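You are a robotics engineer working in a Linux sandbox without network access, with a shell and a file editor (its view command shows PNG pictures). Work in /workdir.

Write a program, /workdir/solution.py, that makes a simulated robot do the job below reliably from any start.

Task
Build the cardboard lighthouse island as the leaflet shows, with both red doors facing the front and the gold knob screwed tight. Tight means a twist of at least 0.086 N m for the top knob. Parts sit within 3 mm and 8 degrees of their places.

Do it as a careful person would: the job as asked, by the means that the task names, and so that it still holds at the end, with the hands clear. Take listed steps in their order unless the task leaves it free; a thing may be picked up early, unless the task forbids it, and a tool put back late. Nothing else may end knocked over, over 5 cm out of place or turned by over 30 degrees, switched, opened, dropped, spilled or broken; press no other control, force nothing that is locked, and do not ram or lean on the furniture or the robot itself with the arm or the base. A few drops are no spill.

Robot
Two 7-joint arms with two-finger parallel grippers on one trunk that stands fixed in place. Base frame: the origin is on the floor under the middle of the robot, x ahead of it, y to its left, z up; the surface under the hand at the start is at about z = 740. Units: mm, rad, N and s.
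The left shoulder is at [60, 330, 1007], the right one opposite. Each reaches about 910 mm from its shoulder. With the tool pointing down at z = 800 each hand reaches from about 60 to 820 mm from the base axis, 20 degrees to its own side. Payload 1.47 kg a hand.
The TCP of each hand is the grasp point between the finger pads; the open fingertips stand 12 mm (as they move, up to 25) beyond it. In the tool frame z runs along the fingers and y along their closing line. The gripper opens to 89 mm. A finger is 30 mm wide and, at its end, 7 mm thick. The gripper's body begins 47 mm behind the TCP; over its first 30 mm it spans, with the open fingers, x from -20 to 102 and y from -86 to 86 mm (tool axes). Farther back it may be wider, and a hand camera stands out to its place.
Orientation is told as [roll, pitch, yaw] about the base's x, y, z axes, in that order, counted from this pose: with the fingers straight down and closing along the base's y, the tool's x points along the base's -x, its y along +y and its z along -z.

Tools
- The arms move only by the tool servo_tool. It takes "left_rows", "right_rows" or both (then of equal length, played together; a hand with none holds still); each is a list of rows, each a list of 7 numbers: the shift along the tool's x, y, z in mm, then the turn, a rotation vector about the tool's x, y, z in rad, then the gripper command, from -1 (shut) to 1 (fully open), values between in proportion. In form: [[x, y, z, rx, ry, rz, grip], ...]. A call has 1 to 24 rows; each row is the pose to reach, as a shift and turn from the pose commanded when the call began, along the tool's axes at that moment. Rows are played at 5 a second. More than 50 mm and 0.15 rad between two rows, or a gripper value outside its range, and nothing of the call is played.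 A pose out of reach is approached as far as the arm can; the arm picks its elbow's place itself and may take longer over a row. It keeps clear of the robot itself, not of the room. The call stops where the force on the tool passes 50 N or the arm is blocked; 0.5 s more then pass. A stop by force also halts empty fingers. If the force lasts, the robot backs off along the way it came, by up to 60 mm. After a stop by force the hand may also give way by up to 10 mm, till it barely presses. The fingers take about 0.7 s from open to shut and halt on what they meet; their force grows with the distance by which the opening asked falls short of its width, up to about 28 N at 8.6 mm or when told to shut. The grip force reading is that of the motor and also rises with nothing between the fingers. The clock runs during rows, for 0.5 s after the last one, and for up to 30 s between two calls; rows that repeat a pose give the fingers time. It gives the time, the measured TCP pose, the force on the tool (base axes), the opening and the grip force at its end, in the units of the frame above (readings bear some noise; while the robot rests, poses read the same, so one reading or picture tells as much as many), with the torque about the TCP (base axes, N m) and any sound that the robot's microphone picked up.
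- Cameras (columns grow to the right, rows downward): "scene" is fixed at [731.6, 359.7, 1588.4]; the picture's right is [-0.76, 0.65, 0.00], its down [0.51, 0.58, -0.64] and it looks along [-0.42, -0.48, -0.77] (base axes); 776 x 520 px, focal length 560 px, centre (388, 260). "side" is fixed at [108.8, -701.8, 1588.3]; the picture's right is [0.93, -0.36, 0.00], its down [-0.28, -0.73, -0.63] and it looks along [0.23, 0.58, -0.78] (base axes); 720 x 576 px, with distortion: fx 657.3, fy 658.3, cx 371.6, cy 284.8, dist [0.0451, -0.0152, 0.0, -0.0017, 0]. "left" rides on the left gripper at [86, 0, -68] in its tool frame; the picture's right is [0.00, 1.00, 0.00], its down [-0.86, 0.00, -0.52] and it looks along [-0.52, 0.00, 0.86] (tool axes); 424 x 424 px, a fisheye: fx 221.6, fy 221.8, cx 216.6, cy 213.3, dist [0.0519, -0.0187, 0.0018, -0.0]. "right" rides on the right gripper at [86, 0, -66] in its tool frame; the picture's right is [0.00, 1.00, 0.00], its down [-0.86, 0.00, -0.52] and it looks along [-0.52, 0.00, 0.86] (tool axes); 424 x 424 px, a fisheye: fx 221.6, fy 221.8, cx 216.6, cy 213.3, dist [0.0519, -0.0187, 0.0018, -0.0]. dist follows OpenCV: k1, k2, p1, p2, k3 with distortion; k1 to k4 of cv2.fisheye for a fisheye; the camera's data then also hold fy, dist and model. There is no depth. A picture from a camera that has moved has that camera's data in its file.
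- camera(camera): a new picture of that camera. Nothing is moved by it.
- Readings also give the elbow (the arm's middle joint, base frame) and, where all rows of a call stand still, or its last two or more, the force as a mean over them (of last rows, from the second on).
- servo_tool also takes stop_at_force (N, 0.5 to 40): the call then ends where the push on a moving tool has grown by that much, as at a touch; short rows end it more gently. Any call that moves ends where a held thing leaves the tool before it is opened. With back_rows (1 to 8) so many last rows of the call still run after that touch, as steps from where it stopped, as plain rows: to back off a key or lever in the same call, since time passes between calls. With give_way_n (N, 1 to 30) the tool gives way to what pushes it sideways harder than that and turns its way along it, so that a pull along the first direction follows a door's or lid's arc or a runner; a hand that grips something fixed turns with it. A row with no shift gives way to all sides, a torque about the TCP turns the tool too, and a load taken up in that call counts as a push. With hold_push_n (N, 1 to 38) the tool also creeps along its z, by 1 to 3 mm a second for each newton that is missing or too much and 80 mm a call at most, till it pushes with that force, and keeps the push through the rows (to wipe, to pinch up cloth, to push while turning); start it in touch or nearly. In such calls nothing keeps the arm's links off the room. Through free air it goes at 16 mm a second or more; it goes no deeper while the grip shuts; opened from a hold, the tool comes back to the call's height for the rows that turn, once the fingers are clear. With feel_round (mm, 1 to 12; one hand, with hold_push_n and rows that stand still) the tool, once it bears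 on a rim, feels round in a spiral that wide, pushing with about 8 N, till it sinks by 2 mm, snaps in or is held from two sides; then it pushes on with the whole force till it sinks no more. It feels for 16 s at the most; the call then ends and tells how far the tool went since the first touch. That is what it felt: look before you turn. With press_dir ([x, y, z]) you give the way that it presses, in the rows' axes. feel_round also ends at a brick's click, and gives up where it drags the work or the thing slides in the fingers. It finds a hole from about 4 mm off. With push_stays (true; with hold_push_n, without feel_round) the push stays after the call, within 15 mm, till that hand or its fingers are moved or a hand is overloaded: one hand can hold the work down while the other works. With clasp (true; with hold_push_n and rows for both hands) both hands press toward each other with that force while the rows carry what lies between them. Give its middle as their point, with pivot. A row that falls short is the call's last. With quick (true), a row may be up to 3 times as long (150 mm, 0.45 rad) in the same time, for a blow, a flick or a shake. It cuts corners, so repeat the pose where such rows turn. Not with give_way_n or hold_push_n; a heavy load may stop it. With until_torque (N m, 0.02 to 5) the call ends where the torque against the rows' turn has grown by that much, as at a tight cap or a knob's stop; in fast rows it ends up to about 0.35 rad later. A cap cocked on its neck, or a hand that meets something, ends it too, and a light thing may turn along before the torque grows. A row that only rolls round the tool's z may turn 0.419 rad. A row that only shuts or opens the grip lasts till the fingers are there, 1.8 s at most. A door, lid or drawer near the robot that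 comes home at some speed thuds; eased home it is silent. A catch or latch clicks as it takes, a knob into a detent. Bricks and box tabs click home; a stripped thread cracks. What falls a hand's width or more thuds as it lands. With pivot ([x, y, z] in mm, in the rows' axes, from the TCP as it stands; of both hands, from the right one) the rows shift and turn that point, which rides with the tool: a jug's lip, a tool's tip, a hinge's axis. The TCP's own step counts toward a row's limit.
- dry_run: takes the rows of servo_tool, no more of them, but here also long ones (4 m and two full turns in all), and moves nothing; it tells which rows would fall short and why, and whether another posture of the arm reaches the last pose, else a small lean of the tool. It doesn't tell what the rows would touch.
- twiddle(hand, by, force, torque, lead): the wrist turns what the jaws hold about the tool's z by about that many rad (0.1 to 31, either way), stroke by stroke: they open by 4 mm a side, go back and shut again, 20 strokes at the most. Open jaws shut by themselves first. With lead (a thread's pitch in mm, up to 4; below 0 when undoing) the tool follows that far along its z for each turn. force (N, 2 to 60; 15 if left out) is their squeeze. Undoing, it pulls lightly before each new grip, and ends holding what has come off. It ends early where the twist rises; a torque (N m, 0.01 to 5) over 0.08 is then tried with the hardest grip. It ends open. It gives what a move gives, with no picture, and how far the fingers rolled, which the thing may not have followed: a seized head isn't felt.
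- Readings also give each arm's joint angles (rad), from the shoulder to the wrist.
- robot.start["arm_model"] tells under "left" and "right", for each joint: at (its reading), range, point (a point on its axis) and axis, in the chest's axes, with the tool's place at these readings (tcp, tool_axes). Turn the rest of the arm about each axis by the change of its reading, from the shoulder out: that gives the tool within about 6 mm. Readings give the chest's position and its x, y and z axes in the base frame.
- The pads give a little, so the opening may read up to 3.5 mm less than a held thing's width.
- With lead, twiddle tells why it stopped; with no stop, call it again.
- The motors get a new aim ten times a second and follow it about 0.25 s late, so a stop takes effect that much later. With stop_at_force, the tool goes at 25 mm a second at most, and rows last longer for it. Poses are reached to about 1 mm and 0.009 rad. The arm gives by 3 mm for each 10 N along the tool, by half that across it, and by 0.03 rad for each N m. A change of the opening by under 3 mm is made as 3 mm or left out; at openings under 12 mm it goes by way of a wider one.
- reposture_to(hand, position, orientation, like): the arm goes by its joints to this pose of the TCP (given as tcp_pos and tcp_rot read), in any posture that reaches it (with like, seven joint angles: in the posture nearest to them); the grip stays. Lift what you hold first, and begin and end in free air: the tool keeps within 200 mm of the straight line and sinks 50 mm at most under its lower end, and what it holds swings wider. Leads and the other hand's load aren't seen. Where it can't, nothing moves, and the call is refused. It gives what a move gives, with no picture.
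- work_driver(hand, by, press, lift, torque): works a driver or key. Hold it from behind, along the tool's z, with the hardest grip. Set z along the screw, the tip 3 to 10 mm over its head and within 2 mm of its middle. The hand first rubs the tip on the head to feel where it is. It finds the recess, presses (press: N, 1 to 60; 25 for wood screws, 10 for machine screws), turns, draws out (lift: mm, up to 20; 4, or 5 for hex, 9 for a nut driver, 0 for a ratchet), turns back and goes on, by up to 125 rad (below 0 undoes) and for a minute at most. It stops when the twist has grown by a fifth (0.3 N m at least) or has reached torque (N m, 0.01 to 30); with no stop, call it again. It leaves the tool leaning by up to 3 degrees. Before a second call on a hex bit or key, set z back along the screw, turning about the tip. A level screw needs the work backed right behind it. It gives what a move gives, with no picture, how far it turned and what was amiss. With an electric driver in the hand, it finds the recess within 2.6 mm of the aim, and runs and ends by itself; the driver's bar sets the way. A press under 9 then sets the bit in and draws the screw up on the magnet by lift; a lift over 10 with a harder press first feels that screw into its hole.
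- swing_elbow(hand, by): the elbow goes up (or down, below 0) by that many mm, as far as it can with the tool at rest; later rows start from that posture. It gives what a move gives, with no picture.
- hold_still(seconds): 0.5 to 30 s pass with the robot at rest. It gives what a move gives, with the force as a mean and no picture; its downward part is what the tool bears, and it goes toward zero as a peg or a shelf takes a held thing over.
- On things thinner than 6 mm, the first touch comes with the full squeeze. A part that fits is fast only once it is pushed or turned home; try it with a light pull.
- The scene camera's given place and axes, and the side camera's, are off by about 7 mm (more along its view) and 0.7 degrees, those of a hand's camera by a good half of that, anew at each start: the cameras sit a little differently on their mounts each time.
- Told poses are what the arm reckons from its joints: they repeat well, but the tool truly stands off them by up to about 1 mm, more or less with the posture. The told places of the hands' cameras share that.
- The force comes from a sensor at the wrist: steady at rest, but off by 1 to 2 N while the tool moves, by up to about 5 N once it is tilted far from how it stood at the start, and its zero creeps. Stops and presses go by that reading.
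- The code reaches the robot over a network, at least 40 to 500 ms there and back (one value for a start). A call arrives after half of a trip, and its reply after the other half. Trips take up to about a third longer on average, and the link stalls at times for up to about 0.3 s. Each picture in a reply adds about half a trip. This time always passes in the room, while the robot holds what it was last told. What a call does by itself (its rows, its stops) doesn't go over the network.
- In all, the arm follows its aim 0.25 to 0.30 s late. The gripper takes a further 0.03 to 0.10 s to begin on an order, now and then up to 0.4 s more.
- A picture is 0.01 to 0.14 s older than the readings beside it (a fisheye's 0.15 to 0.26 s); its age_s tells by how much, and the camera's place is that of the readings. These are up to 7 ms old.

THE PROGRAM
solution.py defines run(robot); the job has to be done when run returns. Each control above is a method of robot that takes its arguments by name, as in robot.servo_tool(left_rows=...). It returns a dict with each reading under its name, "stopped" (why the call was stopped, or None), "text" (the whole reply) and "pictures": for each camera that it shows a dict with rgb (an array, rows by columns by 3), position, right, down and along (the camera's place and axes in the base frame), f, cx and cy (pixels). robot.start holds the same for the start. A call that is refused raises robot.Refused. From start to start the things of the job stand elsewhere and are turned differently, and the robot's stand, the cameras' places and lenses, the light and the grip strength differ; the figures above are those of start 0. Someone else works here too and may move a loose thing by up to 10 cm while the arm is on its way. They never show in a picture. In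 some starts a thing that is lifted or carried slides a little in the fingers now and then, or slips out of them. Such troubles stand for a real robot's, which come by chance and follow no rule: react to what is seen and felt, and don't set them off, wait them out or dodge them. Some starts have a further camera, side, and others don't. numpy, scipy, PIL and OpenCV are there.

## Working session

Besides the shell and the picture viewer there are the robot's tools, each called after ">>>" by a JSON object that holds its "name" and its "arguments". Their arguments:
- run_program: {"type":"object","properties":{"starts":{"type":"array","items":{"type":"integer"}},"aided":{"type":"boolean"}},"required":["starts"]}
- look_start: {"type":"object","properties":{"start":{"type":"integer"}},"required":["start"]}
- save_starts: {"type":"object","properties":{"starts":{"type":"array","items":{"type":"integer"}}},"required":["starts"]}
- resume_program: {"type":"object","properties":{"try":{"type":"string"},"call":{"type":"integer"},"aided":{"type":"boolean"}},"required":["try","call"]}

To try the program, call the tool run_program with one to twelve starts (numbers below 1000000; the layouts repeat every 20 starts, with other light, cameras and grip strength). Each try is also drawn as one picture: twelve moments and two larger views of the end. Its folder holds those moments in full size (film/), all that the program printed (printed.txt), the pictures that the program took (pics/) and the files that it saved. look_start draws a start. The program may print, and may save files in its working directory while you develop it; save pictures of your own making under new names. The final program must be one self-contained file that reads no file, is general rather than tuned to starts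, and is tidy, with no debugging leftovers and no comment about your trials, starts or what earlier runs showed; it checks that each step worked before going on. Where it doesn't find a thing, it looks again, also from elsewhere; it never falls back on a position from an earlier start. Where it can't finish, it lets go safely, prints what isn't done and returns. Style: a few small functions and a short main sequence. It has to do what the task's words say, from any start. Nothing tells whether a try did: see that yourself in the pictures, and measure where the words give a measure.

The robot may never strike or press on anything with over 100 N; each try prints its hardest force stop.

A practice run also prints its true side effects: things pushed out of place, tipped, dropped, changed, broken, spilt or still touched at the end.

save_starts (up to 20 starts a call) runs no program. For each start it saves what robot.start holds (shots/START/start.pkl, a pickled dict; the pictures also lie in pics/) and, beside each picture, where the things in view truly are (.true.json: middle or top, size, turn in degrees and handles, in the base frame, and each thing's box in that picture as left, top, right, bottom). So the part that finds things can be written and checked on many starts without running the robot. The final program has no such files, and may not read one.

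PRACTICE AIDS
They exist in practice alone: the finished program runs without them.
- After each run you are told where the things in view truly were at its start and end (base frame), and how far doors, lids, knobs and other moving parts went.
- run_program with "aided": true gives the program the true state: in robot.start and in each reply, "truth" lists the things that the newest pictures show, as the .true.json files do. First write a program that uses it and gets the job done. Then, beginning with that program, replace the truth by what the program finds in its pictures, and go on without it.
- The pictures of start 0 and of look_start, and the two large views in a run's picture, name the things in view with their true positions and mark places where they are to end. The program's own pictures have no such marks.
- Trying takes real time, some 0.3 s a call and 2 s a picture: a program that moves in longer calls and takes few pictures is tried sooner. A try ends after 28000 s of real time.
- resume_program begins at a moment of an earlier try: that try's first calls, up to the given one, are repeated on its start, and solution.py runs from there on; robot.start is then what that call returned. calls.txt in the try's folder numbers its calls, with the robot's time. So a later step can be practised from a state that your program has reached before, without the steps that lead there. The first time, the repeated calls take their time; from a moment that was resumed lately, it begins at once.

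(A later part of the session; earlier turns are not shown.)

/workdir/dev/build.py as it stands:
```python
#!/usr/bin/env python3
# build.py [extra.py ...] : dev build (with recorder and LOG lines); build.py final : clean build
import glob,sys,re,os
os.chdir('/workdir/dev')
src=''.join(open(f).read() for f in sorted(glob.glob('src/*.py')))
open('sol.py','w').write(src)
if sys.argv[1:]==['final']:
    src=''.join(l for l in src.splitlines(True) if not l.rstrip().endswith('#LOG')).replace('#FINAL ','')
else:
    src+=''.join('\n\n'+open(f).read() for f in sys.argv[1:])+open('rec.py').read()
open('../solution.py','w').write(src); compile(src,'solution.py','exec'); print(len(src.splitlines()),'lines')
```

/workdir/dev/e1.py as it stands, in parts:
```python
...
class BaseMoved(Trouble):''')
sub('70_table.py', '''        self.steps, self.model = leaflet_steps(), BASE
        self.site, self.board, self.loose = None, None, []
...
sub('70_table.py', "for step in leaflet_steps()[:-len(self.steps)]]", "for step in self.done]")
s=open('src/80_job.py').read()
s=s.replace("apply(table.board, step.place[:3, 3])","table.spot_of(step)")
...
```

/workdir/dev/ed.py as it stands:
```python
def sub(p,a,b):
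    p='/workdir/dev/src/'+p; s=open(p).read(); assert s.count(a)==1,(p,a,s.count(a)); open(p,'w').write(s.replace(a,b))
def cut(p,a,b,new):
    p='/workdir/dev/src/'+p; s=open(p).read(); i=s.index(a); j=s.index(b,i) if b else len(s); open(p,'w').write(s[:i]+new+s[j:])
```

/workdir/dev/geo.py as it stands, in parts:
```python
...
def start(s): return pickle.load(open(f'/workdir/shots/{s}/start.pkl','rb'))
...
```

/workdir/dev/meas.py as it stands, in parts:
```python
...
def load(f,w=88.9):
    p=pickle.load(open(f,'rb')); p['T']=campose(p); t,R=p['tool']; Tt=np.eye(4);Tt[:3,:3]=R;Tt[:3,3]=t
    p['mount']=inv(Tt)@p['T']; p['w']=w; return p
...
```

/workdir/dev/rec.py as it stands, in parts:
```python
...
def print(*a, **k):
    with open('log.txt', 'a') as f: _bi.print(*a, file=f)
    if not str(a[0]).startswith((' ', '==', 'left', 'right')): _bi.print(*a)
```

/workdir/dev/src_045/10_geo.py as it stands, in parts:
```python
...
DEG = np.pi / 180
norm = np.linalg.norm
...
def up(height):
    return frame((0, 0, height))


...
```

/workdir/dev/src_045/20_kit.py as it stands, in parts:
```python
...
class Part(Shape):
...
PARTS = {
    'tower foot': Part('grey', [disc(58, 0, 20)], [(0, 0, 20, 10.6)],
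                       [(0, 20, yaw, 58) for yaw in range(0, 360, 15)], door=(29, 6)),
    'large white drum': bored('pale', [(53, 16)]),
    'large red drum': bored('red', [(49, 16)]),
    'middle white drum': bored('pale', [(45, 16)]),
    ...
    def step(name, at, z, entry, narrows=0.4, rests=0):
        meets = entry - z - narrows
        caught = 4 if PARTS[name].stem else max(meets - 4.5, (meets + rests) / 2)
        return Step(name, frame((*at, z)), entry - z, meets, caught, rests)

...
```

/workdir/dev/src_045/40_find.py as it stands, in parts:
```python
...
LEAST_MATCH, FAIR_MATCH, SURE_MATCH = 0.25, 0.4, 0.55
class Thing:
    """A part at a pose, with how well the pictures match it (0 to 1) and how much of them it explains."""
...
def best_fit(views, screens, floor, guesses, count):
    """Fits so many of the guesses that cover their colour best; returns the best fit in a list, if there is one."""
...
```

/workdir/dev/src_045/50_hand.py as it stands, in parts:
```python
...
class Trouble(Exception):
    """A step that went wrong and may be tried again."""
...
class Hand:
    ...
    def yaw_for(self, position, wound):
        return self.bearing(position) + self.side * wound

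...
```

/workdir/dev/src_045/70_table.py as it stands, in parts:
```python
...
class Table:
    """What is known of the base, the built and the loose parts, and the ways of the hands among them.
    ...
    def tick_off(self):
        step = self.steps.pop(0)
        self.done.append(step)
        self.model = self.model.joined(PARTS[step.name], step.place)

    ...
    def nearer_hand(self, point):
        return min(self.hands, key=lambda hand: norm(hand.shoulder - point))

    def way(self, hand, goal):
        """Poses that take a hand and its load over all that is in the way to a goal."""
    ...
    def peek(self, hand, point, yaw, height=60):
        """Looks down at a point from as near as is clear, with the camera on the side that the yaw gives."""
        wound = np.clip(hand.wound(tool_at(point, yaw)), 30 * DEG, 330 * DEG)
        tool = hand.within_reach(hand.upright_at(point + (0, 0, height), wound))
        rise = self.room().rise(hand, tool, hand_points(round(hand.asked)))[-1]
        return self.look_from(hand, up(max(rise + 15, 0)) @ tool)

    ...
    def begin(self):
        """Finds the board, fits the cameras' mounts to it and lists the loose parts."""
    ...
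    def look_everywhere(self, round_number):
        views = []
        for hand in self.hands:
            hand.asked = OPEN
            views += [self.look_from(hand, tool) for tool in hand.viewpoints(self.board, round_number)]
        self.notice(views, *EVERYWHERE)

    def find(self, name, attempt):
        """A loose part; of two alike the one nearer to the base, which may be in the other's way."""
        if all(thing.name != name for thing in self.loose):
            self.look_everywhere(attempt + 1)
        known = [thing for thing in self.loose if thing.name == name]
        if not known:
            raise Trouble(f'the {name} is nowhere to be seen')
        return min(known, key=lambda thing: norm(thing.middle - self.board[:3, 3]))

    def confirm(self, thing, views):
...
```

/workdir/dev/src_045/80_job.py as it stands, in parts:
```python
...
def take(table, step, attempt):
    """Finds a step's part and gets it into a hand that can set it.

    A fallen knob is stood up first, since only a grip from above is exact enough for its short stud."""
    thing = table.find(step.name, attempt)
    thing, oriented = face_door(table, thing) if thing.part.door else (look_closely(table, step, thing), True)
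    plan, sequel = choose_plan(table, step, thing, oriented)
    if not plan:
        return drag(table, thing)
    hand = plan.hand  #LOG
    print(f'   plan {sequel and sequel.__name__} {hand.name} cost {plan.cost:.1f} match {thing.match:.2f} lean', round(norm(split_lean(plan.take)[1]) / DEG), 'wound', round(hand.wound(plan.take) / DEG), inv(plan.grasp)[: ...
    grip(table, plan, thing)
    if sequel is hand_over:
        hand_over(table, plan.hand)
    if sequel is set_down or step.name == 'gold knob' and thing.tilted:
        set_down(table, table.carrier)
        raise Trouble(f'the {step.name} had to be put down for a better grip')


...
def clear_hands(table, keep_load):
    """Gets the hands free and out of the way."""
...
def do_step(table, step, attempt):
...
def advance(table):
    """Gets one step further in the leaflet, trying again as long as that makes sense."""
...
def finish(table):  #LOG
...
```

View /tmp/z.png

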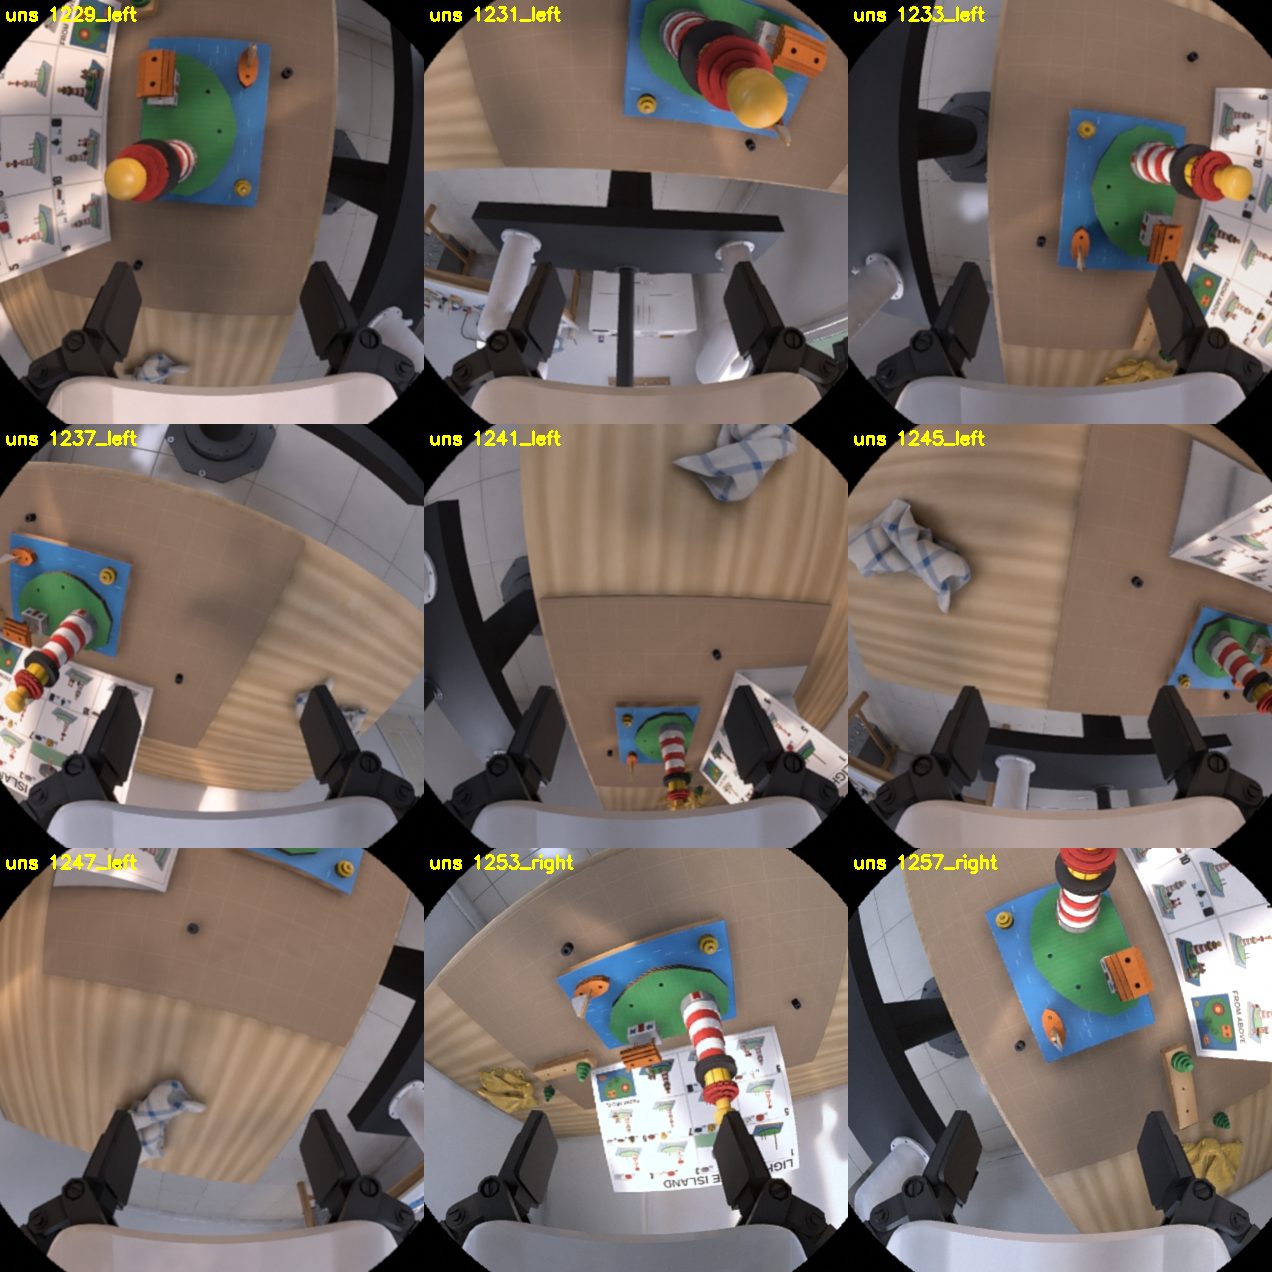

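View /tmp/w.png

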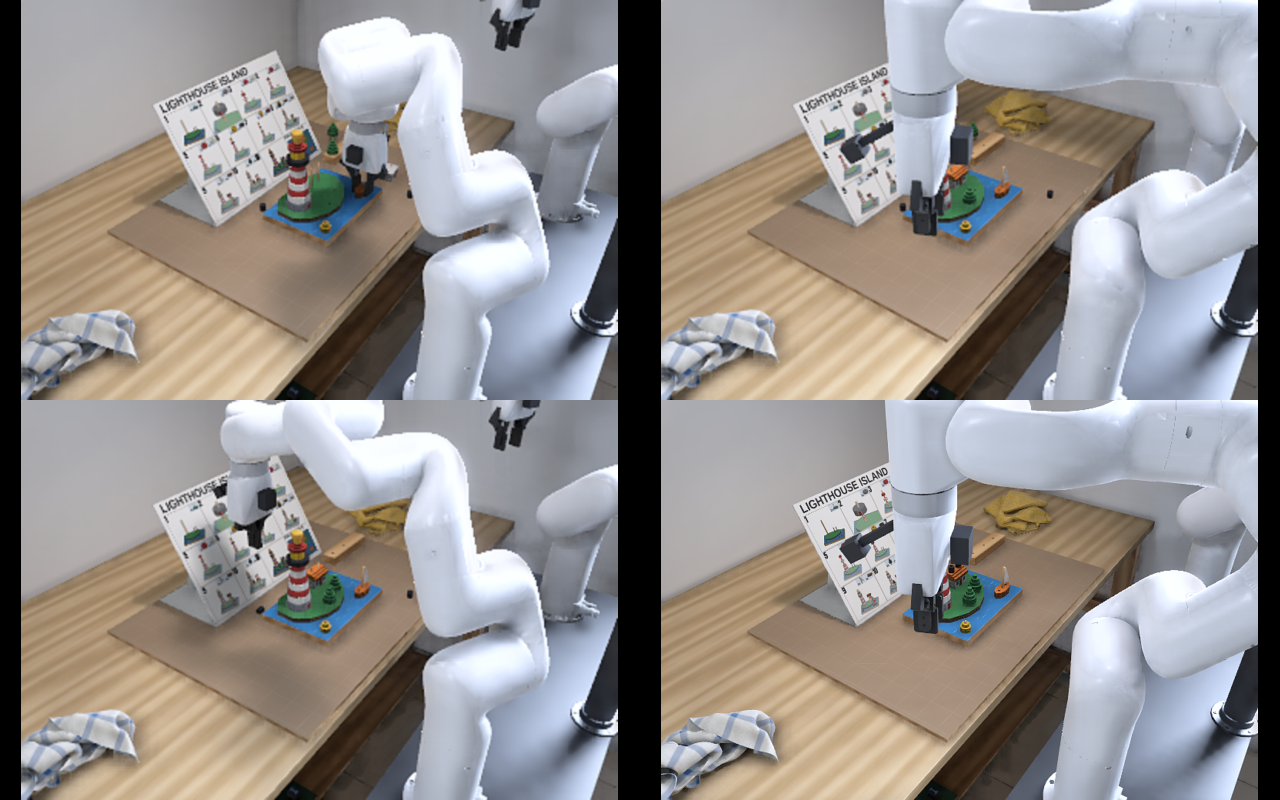

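```bash
cd /workdir/dev; python3 - <<'E'
from ed import *
sub('70_table.py', '''    def find(self, name, attempt):
        """A loose part; of two alike the one nearer to the base, which may be in the other's way."""
        if all(thing.name != name for thing in self.loose):
            self.look_everywhere(attempt + 1)
        known = [thing for thing in self.loose if thing.name == name]
        if not known:
            raise Trouble(f'the {name} is nowhere to be seen')
        return min(known, key=lambda thing: norm(thing.middle - self.board[:3, 3]))
''', '''    def look_on_pegs(self, step):
        """Looks whether a step's part has come to rest on top of its pegs."""
        perched = Thing(step.name, self.board @ step.place @ up(step.meets))
        hand, point = self.nearer_hand(perched.middle), perched.middle
        views = [self.peek(hand, point, hand.yaw_for(point, wound * DEG), 100) for wound in (70, 180, 290)]
        fits = best_fit(views, self.screens, self.floor, [(perched, (1.5, 0.03))], 1)
        print('      perched', [(round(thing.match, 2), thing.middle) for thing in fits])  #LOG
        self.loose += [thing for thing in fits if thing.match > FAIR_MATCH]

    def known(self, name):
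        return [thing for thing in self.loose if thing.name == name]

    def find(self, step, attempt):
        """A step's loose part; of two alike the one nearer to the base, which may be in the other's way."""
        if not self.known(step.name):
            self.look_everywhere(attempt + 1)
        if not self.known(step.name) and len(PARTS[step.name].holes) > 1:
            self.look_on_pegs(step)
        if not self.known(step.name):
            raise Trouble(f'the {step.name} is nowhere to be seen')
        return min(self.known(step.name), key=lambda thing: norm(thing.middle - self.board[:3, 3]))
''')
sub('80_job.py', 'table.find(step.name, attempt)', 'table.find(step, attempt)')
E
grep -n "\.find(" src/*.py; grep -n "def known\|\.known" src/*.py
cat > x48.py <<'E'
def run(robot):
    global BASE
    table = Table(robot)
    for _ in range(15): table.tick_off()
    bare, BASE = BASE, table.model
    table.begin()
    BASE = bare
    finish(table)
E
python3 build.py x48.py
```

```text
src/80_job.py:196:    thing = table.find(step, attempt)
src/70_table.py:254:    def known(self, name):
src/70_table.py:259:        if not self.known(step.name):
src/70_table.py:261:        if not self.known(step.name) and len(PARTS[step.name].holes) > 1:
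src/70_table.py:263:        if not self.known(step.name):
src/70_table.py:265:        return min(self.known(step.name), key=lambda thing: norm(thing.middle - self.board[:3, 3]))
1976 lines
```

>>> {"name": "resume_program", "arguments": {"try": "047_start318", "call": 444}}

```text
start 318: the program crashed; ended at 1180 s after 0 calls; force stops 0; side effects: none; picture: runs/048_start318/film.png
truly, at the start (base frame, mm): tower foot middle [505.0, 90.0, 759.0], turned -20.0 degrees; large white drum middle [611.0, 211.0, 757.0], turned -55.0 degrees; large red drum middle [376.0, -268.0, 757.0], turned -153.0 degrees; middle white drum middle [590.0, -295.0, 757.0], turned -90.0 degrees; middle red drum middle [420.0, 85.0, 757.0], turned -90.0 degrees; small white drum middle [505.0, 185.0, 757.0], turned -90.0 degrees; small red drum middle [679.0, -477.0, 753.0], turned -167.0 degrees; gallery disc middle [398.0, 182.0, 755.0], turned -164.0 degrees; lantern drum middle [452.0, -462.0, 759.0], turned -166.0 degrees; tower roof middle [606.0, 69.0, 757.0], turned 42.0 degrees; cottage middle [489.0, -318.0, 761.0], turned -53.0 degrees; cottage roof middle [576.0, -414.0, 757.0], turned 62.0 degrees; chimney pot middle [670.0, 148.0, 757.0], turned 123.0 degrees; chimney pot middle [445.0, -187.0, 757.0], turned -117.0 degrees; fir tree middle [675.0, -300.0, 783.0], turned -90.0 degrees; fir tree middle [751.0, -469.0, 768.0], turned 95.0 degrees
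truly, at the end (base frame, mm): tower foot middle [597.0, -40.0, 791.0], turned -90.0 degrees; large white drum middle [597.0, -40.0, 809.0], turned -74.0 degrees; large red drum middle [597.0, -40.0, 825.0], turned -132.0 degrees; middle white drum middle [597.0, -40.0, 841.0], turned -19.0 degrees; middle red drum middle [597.0, -40.0, 857.0], turned -152.0 degrees; small white drum middle [597.0, -40.0, 873.0], turned -105.0 degrees; small red drum middle [597.0, -40.0, 889.0], turned 119.0 degrees; gallery disc middle [597.0, -40.0, 903.0], turned -178.0 degrees; lantern drum middle [597.0, -40.0, 919.0], turned -117.0 degrees; tower roof middle [597.0, -40.0, 937.0], turned 60.0 degrees; cottage middle [618.0, -138.0, 793.0], turned -91.0 degrees; cottage roof middle [617.0, -144.0, 840.0], turned -88.0 degrees; chimney pot middle [670.0, 148.0, 757.0], turned 123.0 degrees; chimney pot middle [445.0, -187.0, 757.0], turned -117.0 degrees; fir tree middle [675.0, -299.0, 783.0], turned -90.0 degrees; fir tree middle [751.0, -469.0, 768.0], turned 95.0 degrees
Traceback (most recent call last):
  File "solution.py", line 1956, in run
    _run(_Rec(robot))
    ~~~~^^^^^^^^^^^^^
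  File "solution.py", line 1933, in run
    table = Table(robot)
  File "solution.py", line 1207, in __init__
    self.hands = [Hand(robot, 'left'), Hand(robot, 'right')]
                                       ~~~~^^^^^^^^^^^^^^^^
  File "solution.py", line 810, in __init__
    self.told_mount = self.mount = inv(self.pose) @ camera_frame(robot.start['pictures'][name])
                                                                 ~~~~~~~~~~~~~~~~~~~~~~~^^^^^^
KeyError: 'right'
```

```bash
cd /workdir/dev; cat > x48.py <<'E'
def run(robot):
    global BASE
    for n in 'left', 'right': robot.start['pictures'][n] = robot.camera(camera=n)['pictures'][n]
    first = _pk.load(open('/workdir/shots/518/start.pkl', 'rb'))
    for k in first: robot.start.setdefault(k, first[k])
    table = Table(robot)
    for _ in range(15): table.tick_off()
    bare, BASE = BASE, table.model
    table.begin()
    BASE = bare
    advance(table)
    clear_hands(table, False)
E
python3 build.py x48.py; python3 -c "
import pickle
r=pickle.load(open('/workdir/runs/048_start318/rec.pkl','rb'))[2]; print(list(r))"; ls -la --time-style=full-iso ../runs/048_start318 ../runs | tail -5
```

```text
1980 lines
['stopped', 'text', 'time_s', 'left_tcp_pos', 'left_tcp_rot', 'left_ft_force', 'left_torque', 'left_grip_width', 'left_gripper_force', 'left_joint angles', 'left_elbow', 'right_tcp_pos', 'right_tcp_rot', 'right_ft_force', 'right_torque', 'right_grip_width', 'right_gripper_force', 'right_joint angles', 'right_elbow', 'chest position', 'chest axes', 'taken', 'pictures', 'arm_model']
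-rw-r--r--   1 agent agent 1489296 1970-01-01 00:00:00.000000000 +0000 film.png
drwxr-xr-x   2 agent agent    4096 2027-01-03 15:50:53.300254345 +0000 pics
-rw-r--r--   1 agent agent     820 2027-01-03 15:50:53.331278602 +0000 printed.txt
-rw-r--r--   1 agent agent  542666 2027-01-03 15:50:53.355278603 +0000 rec.pkl
-rw-r--r--   1 agent agent   97984 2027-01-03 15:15:29.910265189 +0000 solution.py
```

>>> {"name": "resume_program", "arguments": {"try": "047_start318", "call": 444}}

```text
start 318: the program crashed; ended at 1448 s after 128 calls; force stops 0; side effects: none; picture: runs/049_start318/film.png
truly, at the start (base frame, mm): tower foot middle [505.0, 90.0, 759.0], turned -20.0 degrees; large white drum middle [611.0, 211.0, 757.0], turned -55.0 degrees; large red drum middle [376.0, -268.0, 757.0], turned -153.0 degrees; middle white drum middle [590.0, -295.0, 757.0], turned -90.0 degrees; middle red drum middle [420.0, 85.0, 757.0], turned -90.0 degrees; small white drum middle [505.0, 185.0, 757.0], turned -90.0 degrees; small red drum middle [679.0, -477.0, 753.0], turned -167.0 degrees; gallery disc middle [398.0, 182.0, 755.0], turned -164.0 degrees; lantern drum middle [452.0, -462.0, 759.0], turned -166.0 degrees; tower roof middle [606.0, 69.0, 757.0], turned 42.0 degrees; cottage middle [489.0, -318.0, 761.0], turned -53.0 degrees; cottage roof middle [576.0, -414.0, 757.0], turned 62.0 degrees; chimney pot middle [670.0, 148.0, 757.0], turned 123.0 degrees; chimney pot middle [445.0, -187.0, 757.0], turned -117.0 degrees; fir tree middle [675.0, -300.0, 783.0], turned -90.0 degrees; fir tree middle [751.0, -469.0, 768.0], turned 95.0 degrees
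truly, at the end (base frame, mm): tower foot middle [597.0, -40.0, 791.0], turned -90.0 degrees; large white drum middle [597.0, -40.0, 809.0], turned -74.0 degrees; large red drum middle [597.0, -40.0, 825.0], turned -132.0 degrees; middle white drum middle [597.0, -40.0, 841.0], turned -19.0 degrees; middle red drum middle [597.0, -40.0, 857.0], turned -152.0 degrees; small white drum middle [597.0, -40.0, 873.0], turned -105.0 degrees; small red drum middle [597.0, -40.0, 889.0], turned 119.0 degrees; gallery disc middle [597.0, -40.0, 903.0], turned -178.0 degrees; lantern drum middle [597.0, -40.0, 919.0], turned -117.0 degrees; tower roof middle [597.0, -40.0, 937.0], turned 60.0 degrees; cottage middle [618.0, -138.0, 793.0], turned -91.0 degrees; cottage roof middle [617.0, -144.0, 840.0], turned -88.0 degrees; chimney pot middle [670.0, 148.0, 757.0], turned 123.0 degrees; chimney pot middle [445.0, -187.0, 757.0], turned -117.0 degrees; fir tree middle [675.0, -299.0, 783.0], turned -90.0 degrees; fir tree middle [751.0, -469.0, 768.0], turned 95.0 degrees
Trying again: the left camera doesn't see the base well.
Trying again: the left camera doesn't see the base well.
Traceback (most recent call last):
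  File "solution.py", line 1960, in run
    _run(_Rec(robot))
    ~~~~^^^^^^^^^^^^^
  File "solution.py", line 1939, in run
    table.begin()
    ~~~~~~~~~~~^^
  File "solution.py", line 1400, in begin
    surveys = [retried(functools.partial(self.survey, hand), 3) for hand in self.hands[::-1]]
               ~~~~~~~^^^^^^^^^^^^^^^^^^^^^^^^^^^^^^^^^^^^^^^^^
  File "solution.py", line 1198, in retried
    return action(tries - 1)
  File "solution.py", line 1412, in survey
    return hand.calibrate(hand.viewpoints(self.board, attempt), self.travel)
           ~~~~~~~~~~~~~~^^^^^^^^^^^^^^^^^^^^^^^^^^^^^^^^^^^^^^^^^^^^^^^^^^^
  File "solution.py", line 979, in calibrate
    raise Trouble(f"the {self.name} camera doesn't see the base well")
<run_path>.Trouble: the left camera doesn't see the base well
```

```bash
cd /workdir/dev; python3 build.py final; python3 lint.py; cat ../runs/049_start318/log.txt
```

```text
1899 lines
big fit 25
big see_load 25
unused run
undefined set()
   calibration [0.7  0.66 0.68 0.6  0.71 0.68 0.78 0.7 ] [ 0.   -1.11  0.36  0.61 -0.14  0.11  0.02] [ 565.67 -101.27  749.35] [ 88.93   2.77 -64.85]
Trying again: the left camera doesn't see the base well.
Trying again: the left camera doesn't see the base well.
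```

```bash
cd /workdir/dev; cat > x48.py <<'E'
def run(robot):
    global BASE, spot_base
    for n in 'left', 'right': robot.start['pictures'][n] = robot.camera(camera=n)['pictures'][n]
    table = Table(robot)
    for _ in range(15): table.tick_off()
    bare, BASE = BASE, table.model
    survey = table.survey
    def seeded(hand, attempt):
        global spot_base
        board, views = survey(hand, attempt)
        spot_base = lambda view: board
        return board, views
    table.survey = seeded
    table.begin()
    BASE = bare
    do_step(table, table.steps[0], 1)
    clear_hands(table, False)
E
python3 build.py x48.py
```

```text
1985 lines
```

>>> {"name": "resume_program", "arguments": {"try": "047_start318", "call": 444}}

```text
start 318: the program ran to its end; ended at 1541 s after 150 calls; force stops 0; side effects: none; picture: runs/050_start318/film.png
truly, at the start (base frame, mm): tower foot middle [505.0, 90.0, 759.0], turned -20.0 degrees; large white drum middle [611.0, 211.0, 757.0], turned -55.0 degrees; large red drum middle [376.0, -268.0, 757.0], turned -153.0 degrees; middle white drum middle [590.0, -295.0, 757.0], turned -90.0 degrees; middle red drum middle [420.0, 85.0, 757.0], turned -90.0 degrees; small white drum middle [505.0, 185.0, 757.0], turned -90.0 degrees; small red drum middle [679.0, -477.0, 753.0], turned -167.0 degrees; gallery disc middle [398.0, 182.0, 755.0], turned -164.0 degrees; lantern drum middle [452.0, -462.0, 759.0], turned -166.0 degrees; tower roof middle [606.0, 69.0, 757.0], turned 42.0 degrees; cottage middle [489.0, -318.0, 761.0], turned -53.0 degrees; cottage roof middle [576.0, -414.0, 757.0], turned 62.0 degrees; chimney pot middle [670.0, 148.0, 757.0], turned 123.0 degrees; chimney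 pot middle [445.0, -187.0, 757.0], turned -117.0 degrees; fir tree middle [675.0, -300.0, 783.0], turned -90.0 degrees; fir tree middle [751.0, -469.0, 768.0], turned 95.0 degrees
truly, at the end (base frame, mm): tower foot middle [597.0, -40.0, 791.0], turned -90.0 degrees; large white drum middle [597.0, -40.0, 809.0], turned -74.0 degrees; large red drum middle [597.0, -40.0, 825.0], turned -132.0 degrees; middle white drum middle [597.0, -40.0, 841.0], turned -19.0 degrees; middle red drum middle [597.0, -40.0, 857.0], turned -152.0 degrees; small white drum middle [597.0, -40.0, 873.0], turned -105.0 degrees; small red drum middle [597.0, -40.0, 889.0], turned 119.0 degrees; gallery disc middle [597.0, -40.0, 903.0], turned -178.0 degrees; lantern drum middle [597.0, -40.0, 919.0], turned -117.0 degrees; tower roof middle [597.0, -40.0, 937.0], turned 60.0 degrees; cottage middle [618.0, -138.0, 793.0], turned -91.0 degrees; cottage roof middle [617.0, -139.0, 813.0], turned -91.0 degrees; chimney pot middle [670.0, 148.0, 757.0], turned 123.0 degrees; chimney pot middle [445.0, -187.0, 757.0], turned -117.0 degrees; fir tree middle [675.0, -299.0, 783.0], turned -90.0 degrees; fir tree middle [751.0, -469.0, 768.0], turned 95.0 degrees
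```

```bash
cd /workdir/dev; python3 build.py final; python3 lint.py; cat ../runs/050_start318/log.txt
```

```text
1899 lines
big fit 25
big see_load 25
unused run
undefined set()
   calibration [0.7  0.66 0.67 0.59 0.7  0.68 0.79 0.72] [-0.   -0.8   0.82  0.64 -0.03  0.25 -0.  ] [ 565.29 -101.    749.28] [ 88.81   3.06 -65.15]
   calibration [0.65 0.57 0.64 0.64 0.66 0.69 0.66 0.65] [ 0.   -0.57 -0.07 -0.37 -0.56  0.15 -0.05] [ 566.72 -101.46  748.8 ] [ 87.    -1.49 -64.21]
      new fir tree 0.58 [ 675.22 -298.41  785.94] 1
      new fir tree 0.53 [ 751.77 -468.25  771.16] 1
      new chimney pot 0.56 [ 445.59 -186.29  757.03] 0
      new chimney pot 0.51 [669.48 148.76 757.04] 0
      board 0.71 n 1321 [-0.03  0.21  0.2 ] [-0.93  3.51  0.77]
      seated 0.19 [ 0.9  -2.79  1.05] [0.36 0.56 1.11]
      again fir tree 0.58>0.59 [-0.2  -0.41  0.28]
      again fir tree 0.53>0.52 [-0.32 -0.34 -0.2 ]
      again chimney pot 0.56>0.56 [-0.23 -0.24 -0.  ]
      again chimney pot 0.51>0.39 [ 0.5  -0.28 -0.  ]
      new chimney pot 0.40 [670.03 148.62 757.04] 0
      perched [(np.float64(0.62), array([ 617.13, -143.89,  839.53]))]
      again cottage roof 0.62>0.61 [-0.22  0.43 -0.  ]
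   plan None right cost 1.1 match 0.61 lean 8 wound 287 [ 1.  0. 24.] [ 616.9 -143.5  839.5] tilt 0
      grip 42 41.1 10.8 [-0.4, -0.1, -0.1]
      held 0.69/0.69 [ 0.1  0.2  0.1  0.   0.4 -0.1] 41.1
      board 0.70 n 958 [-0.6  -0.76  0.35] [ 1.65 -0.75 -3.14]
      push left -0.3 lowest -1.0 meets 27.6 [-0.07 -0.05] [-2.3, -0.6, 4.4]
      board 0.66 n 1219 [ 0.02  0.17 -0.05] [ 1.8  -0.36  0.15]
      seated 0.65 [-0.21 -0.53  0.63] [-0.06  0.07 -0.07]
```

```bash
cd /workdir/dev; python3 build.py final; cp -r src src_051; cp ../solution.py solution_051.py; diff solution_045.py ../solution.py; grep -c "LOG\|pickle\|open(" ../solution.py
```

```text
1899 lines
1418,1420c1418,1431
<     def find(self, name, attempt):
<         """A loose part; of two alike the one nearer to the base, which may be in the other's way."""
<         if all(thing.name != name for thing in self.loose):
---
>     def look_on_pegs(self, step):
>         """Looks whether a step's part has come to rest on top of its pegs."""
>         perched = Thing(step.name, self.board @ step.place @ up(step.meets))
>         hand, point = self.nearer_hand(perched.middle), perched.middle
>         views = [self.peek(hand, point, hand.yaw_for(point, wound * DEG), 100) for wound in (70, 180, 290)]
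>         fits = best_fit(views, self.screens, self.floor, [(perched, (1.5, 0.03))], 1)
>         self.loose += [thing for thing in fits if thing.match > FAIR_MATCH]
> 
>     def known(self, name):
>         return [thing for thing in self.loose if thing.name == name]
> 
>     def find(self, step, attempt):
>         """A step's loose part; of two alike the one nearer to the base, which may be in the other's way."""
>         if not self.known(step.name):
1422,1425c1433,1437
<         known = [thing for thing in self.loose if thing.name == name]
<         if not known:
<             raise Trouble(f'the {name} is nowhere to be seen')
<         return min(known, key=lambda thing: norm(thing.middle - self.board[:3, 3]))
---
>         if not self.known(step.name) and len(PARTS[step.name].holes) > 1:
>             self.look_on_pegs(step)
>         if not self.known(step.name):
>             raise Trouble(f'the {step.name} is nowhere to be seen')
>         return min(self.known(step.name), key=lambda thing: norm(thing.middle - self.board[:3, 3]))
1624c1636
<     thing = table.find(step.name, attempt)
---
>     thing = table.find(step, attempt)
0
```

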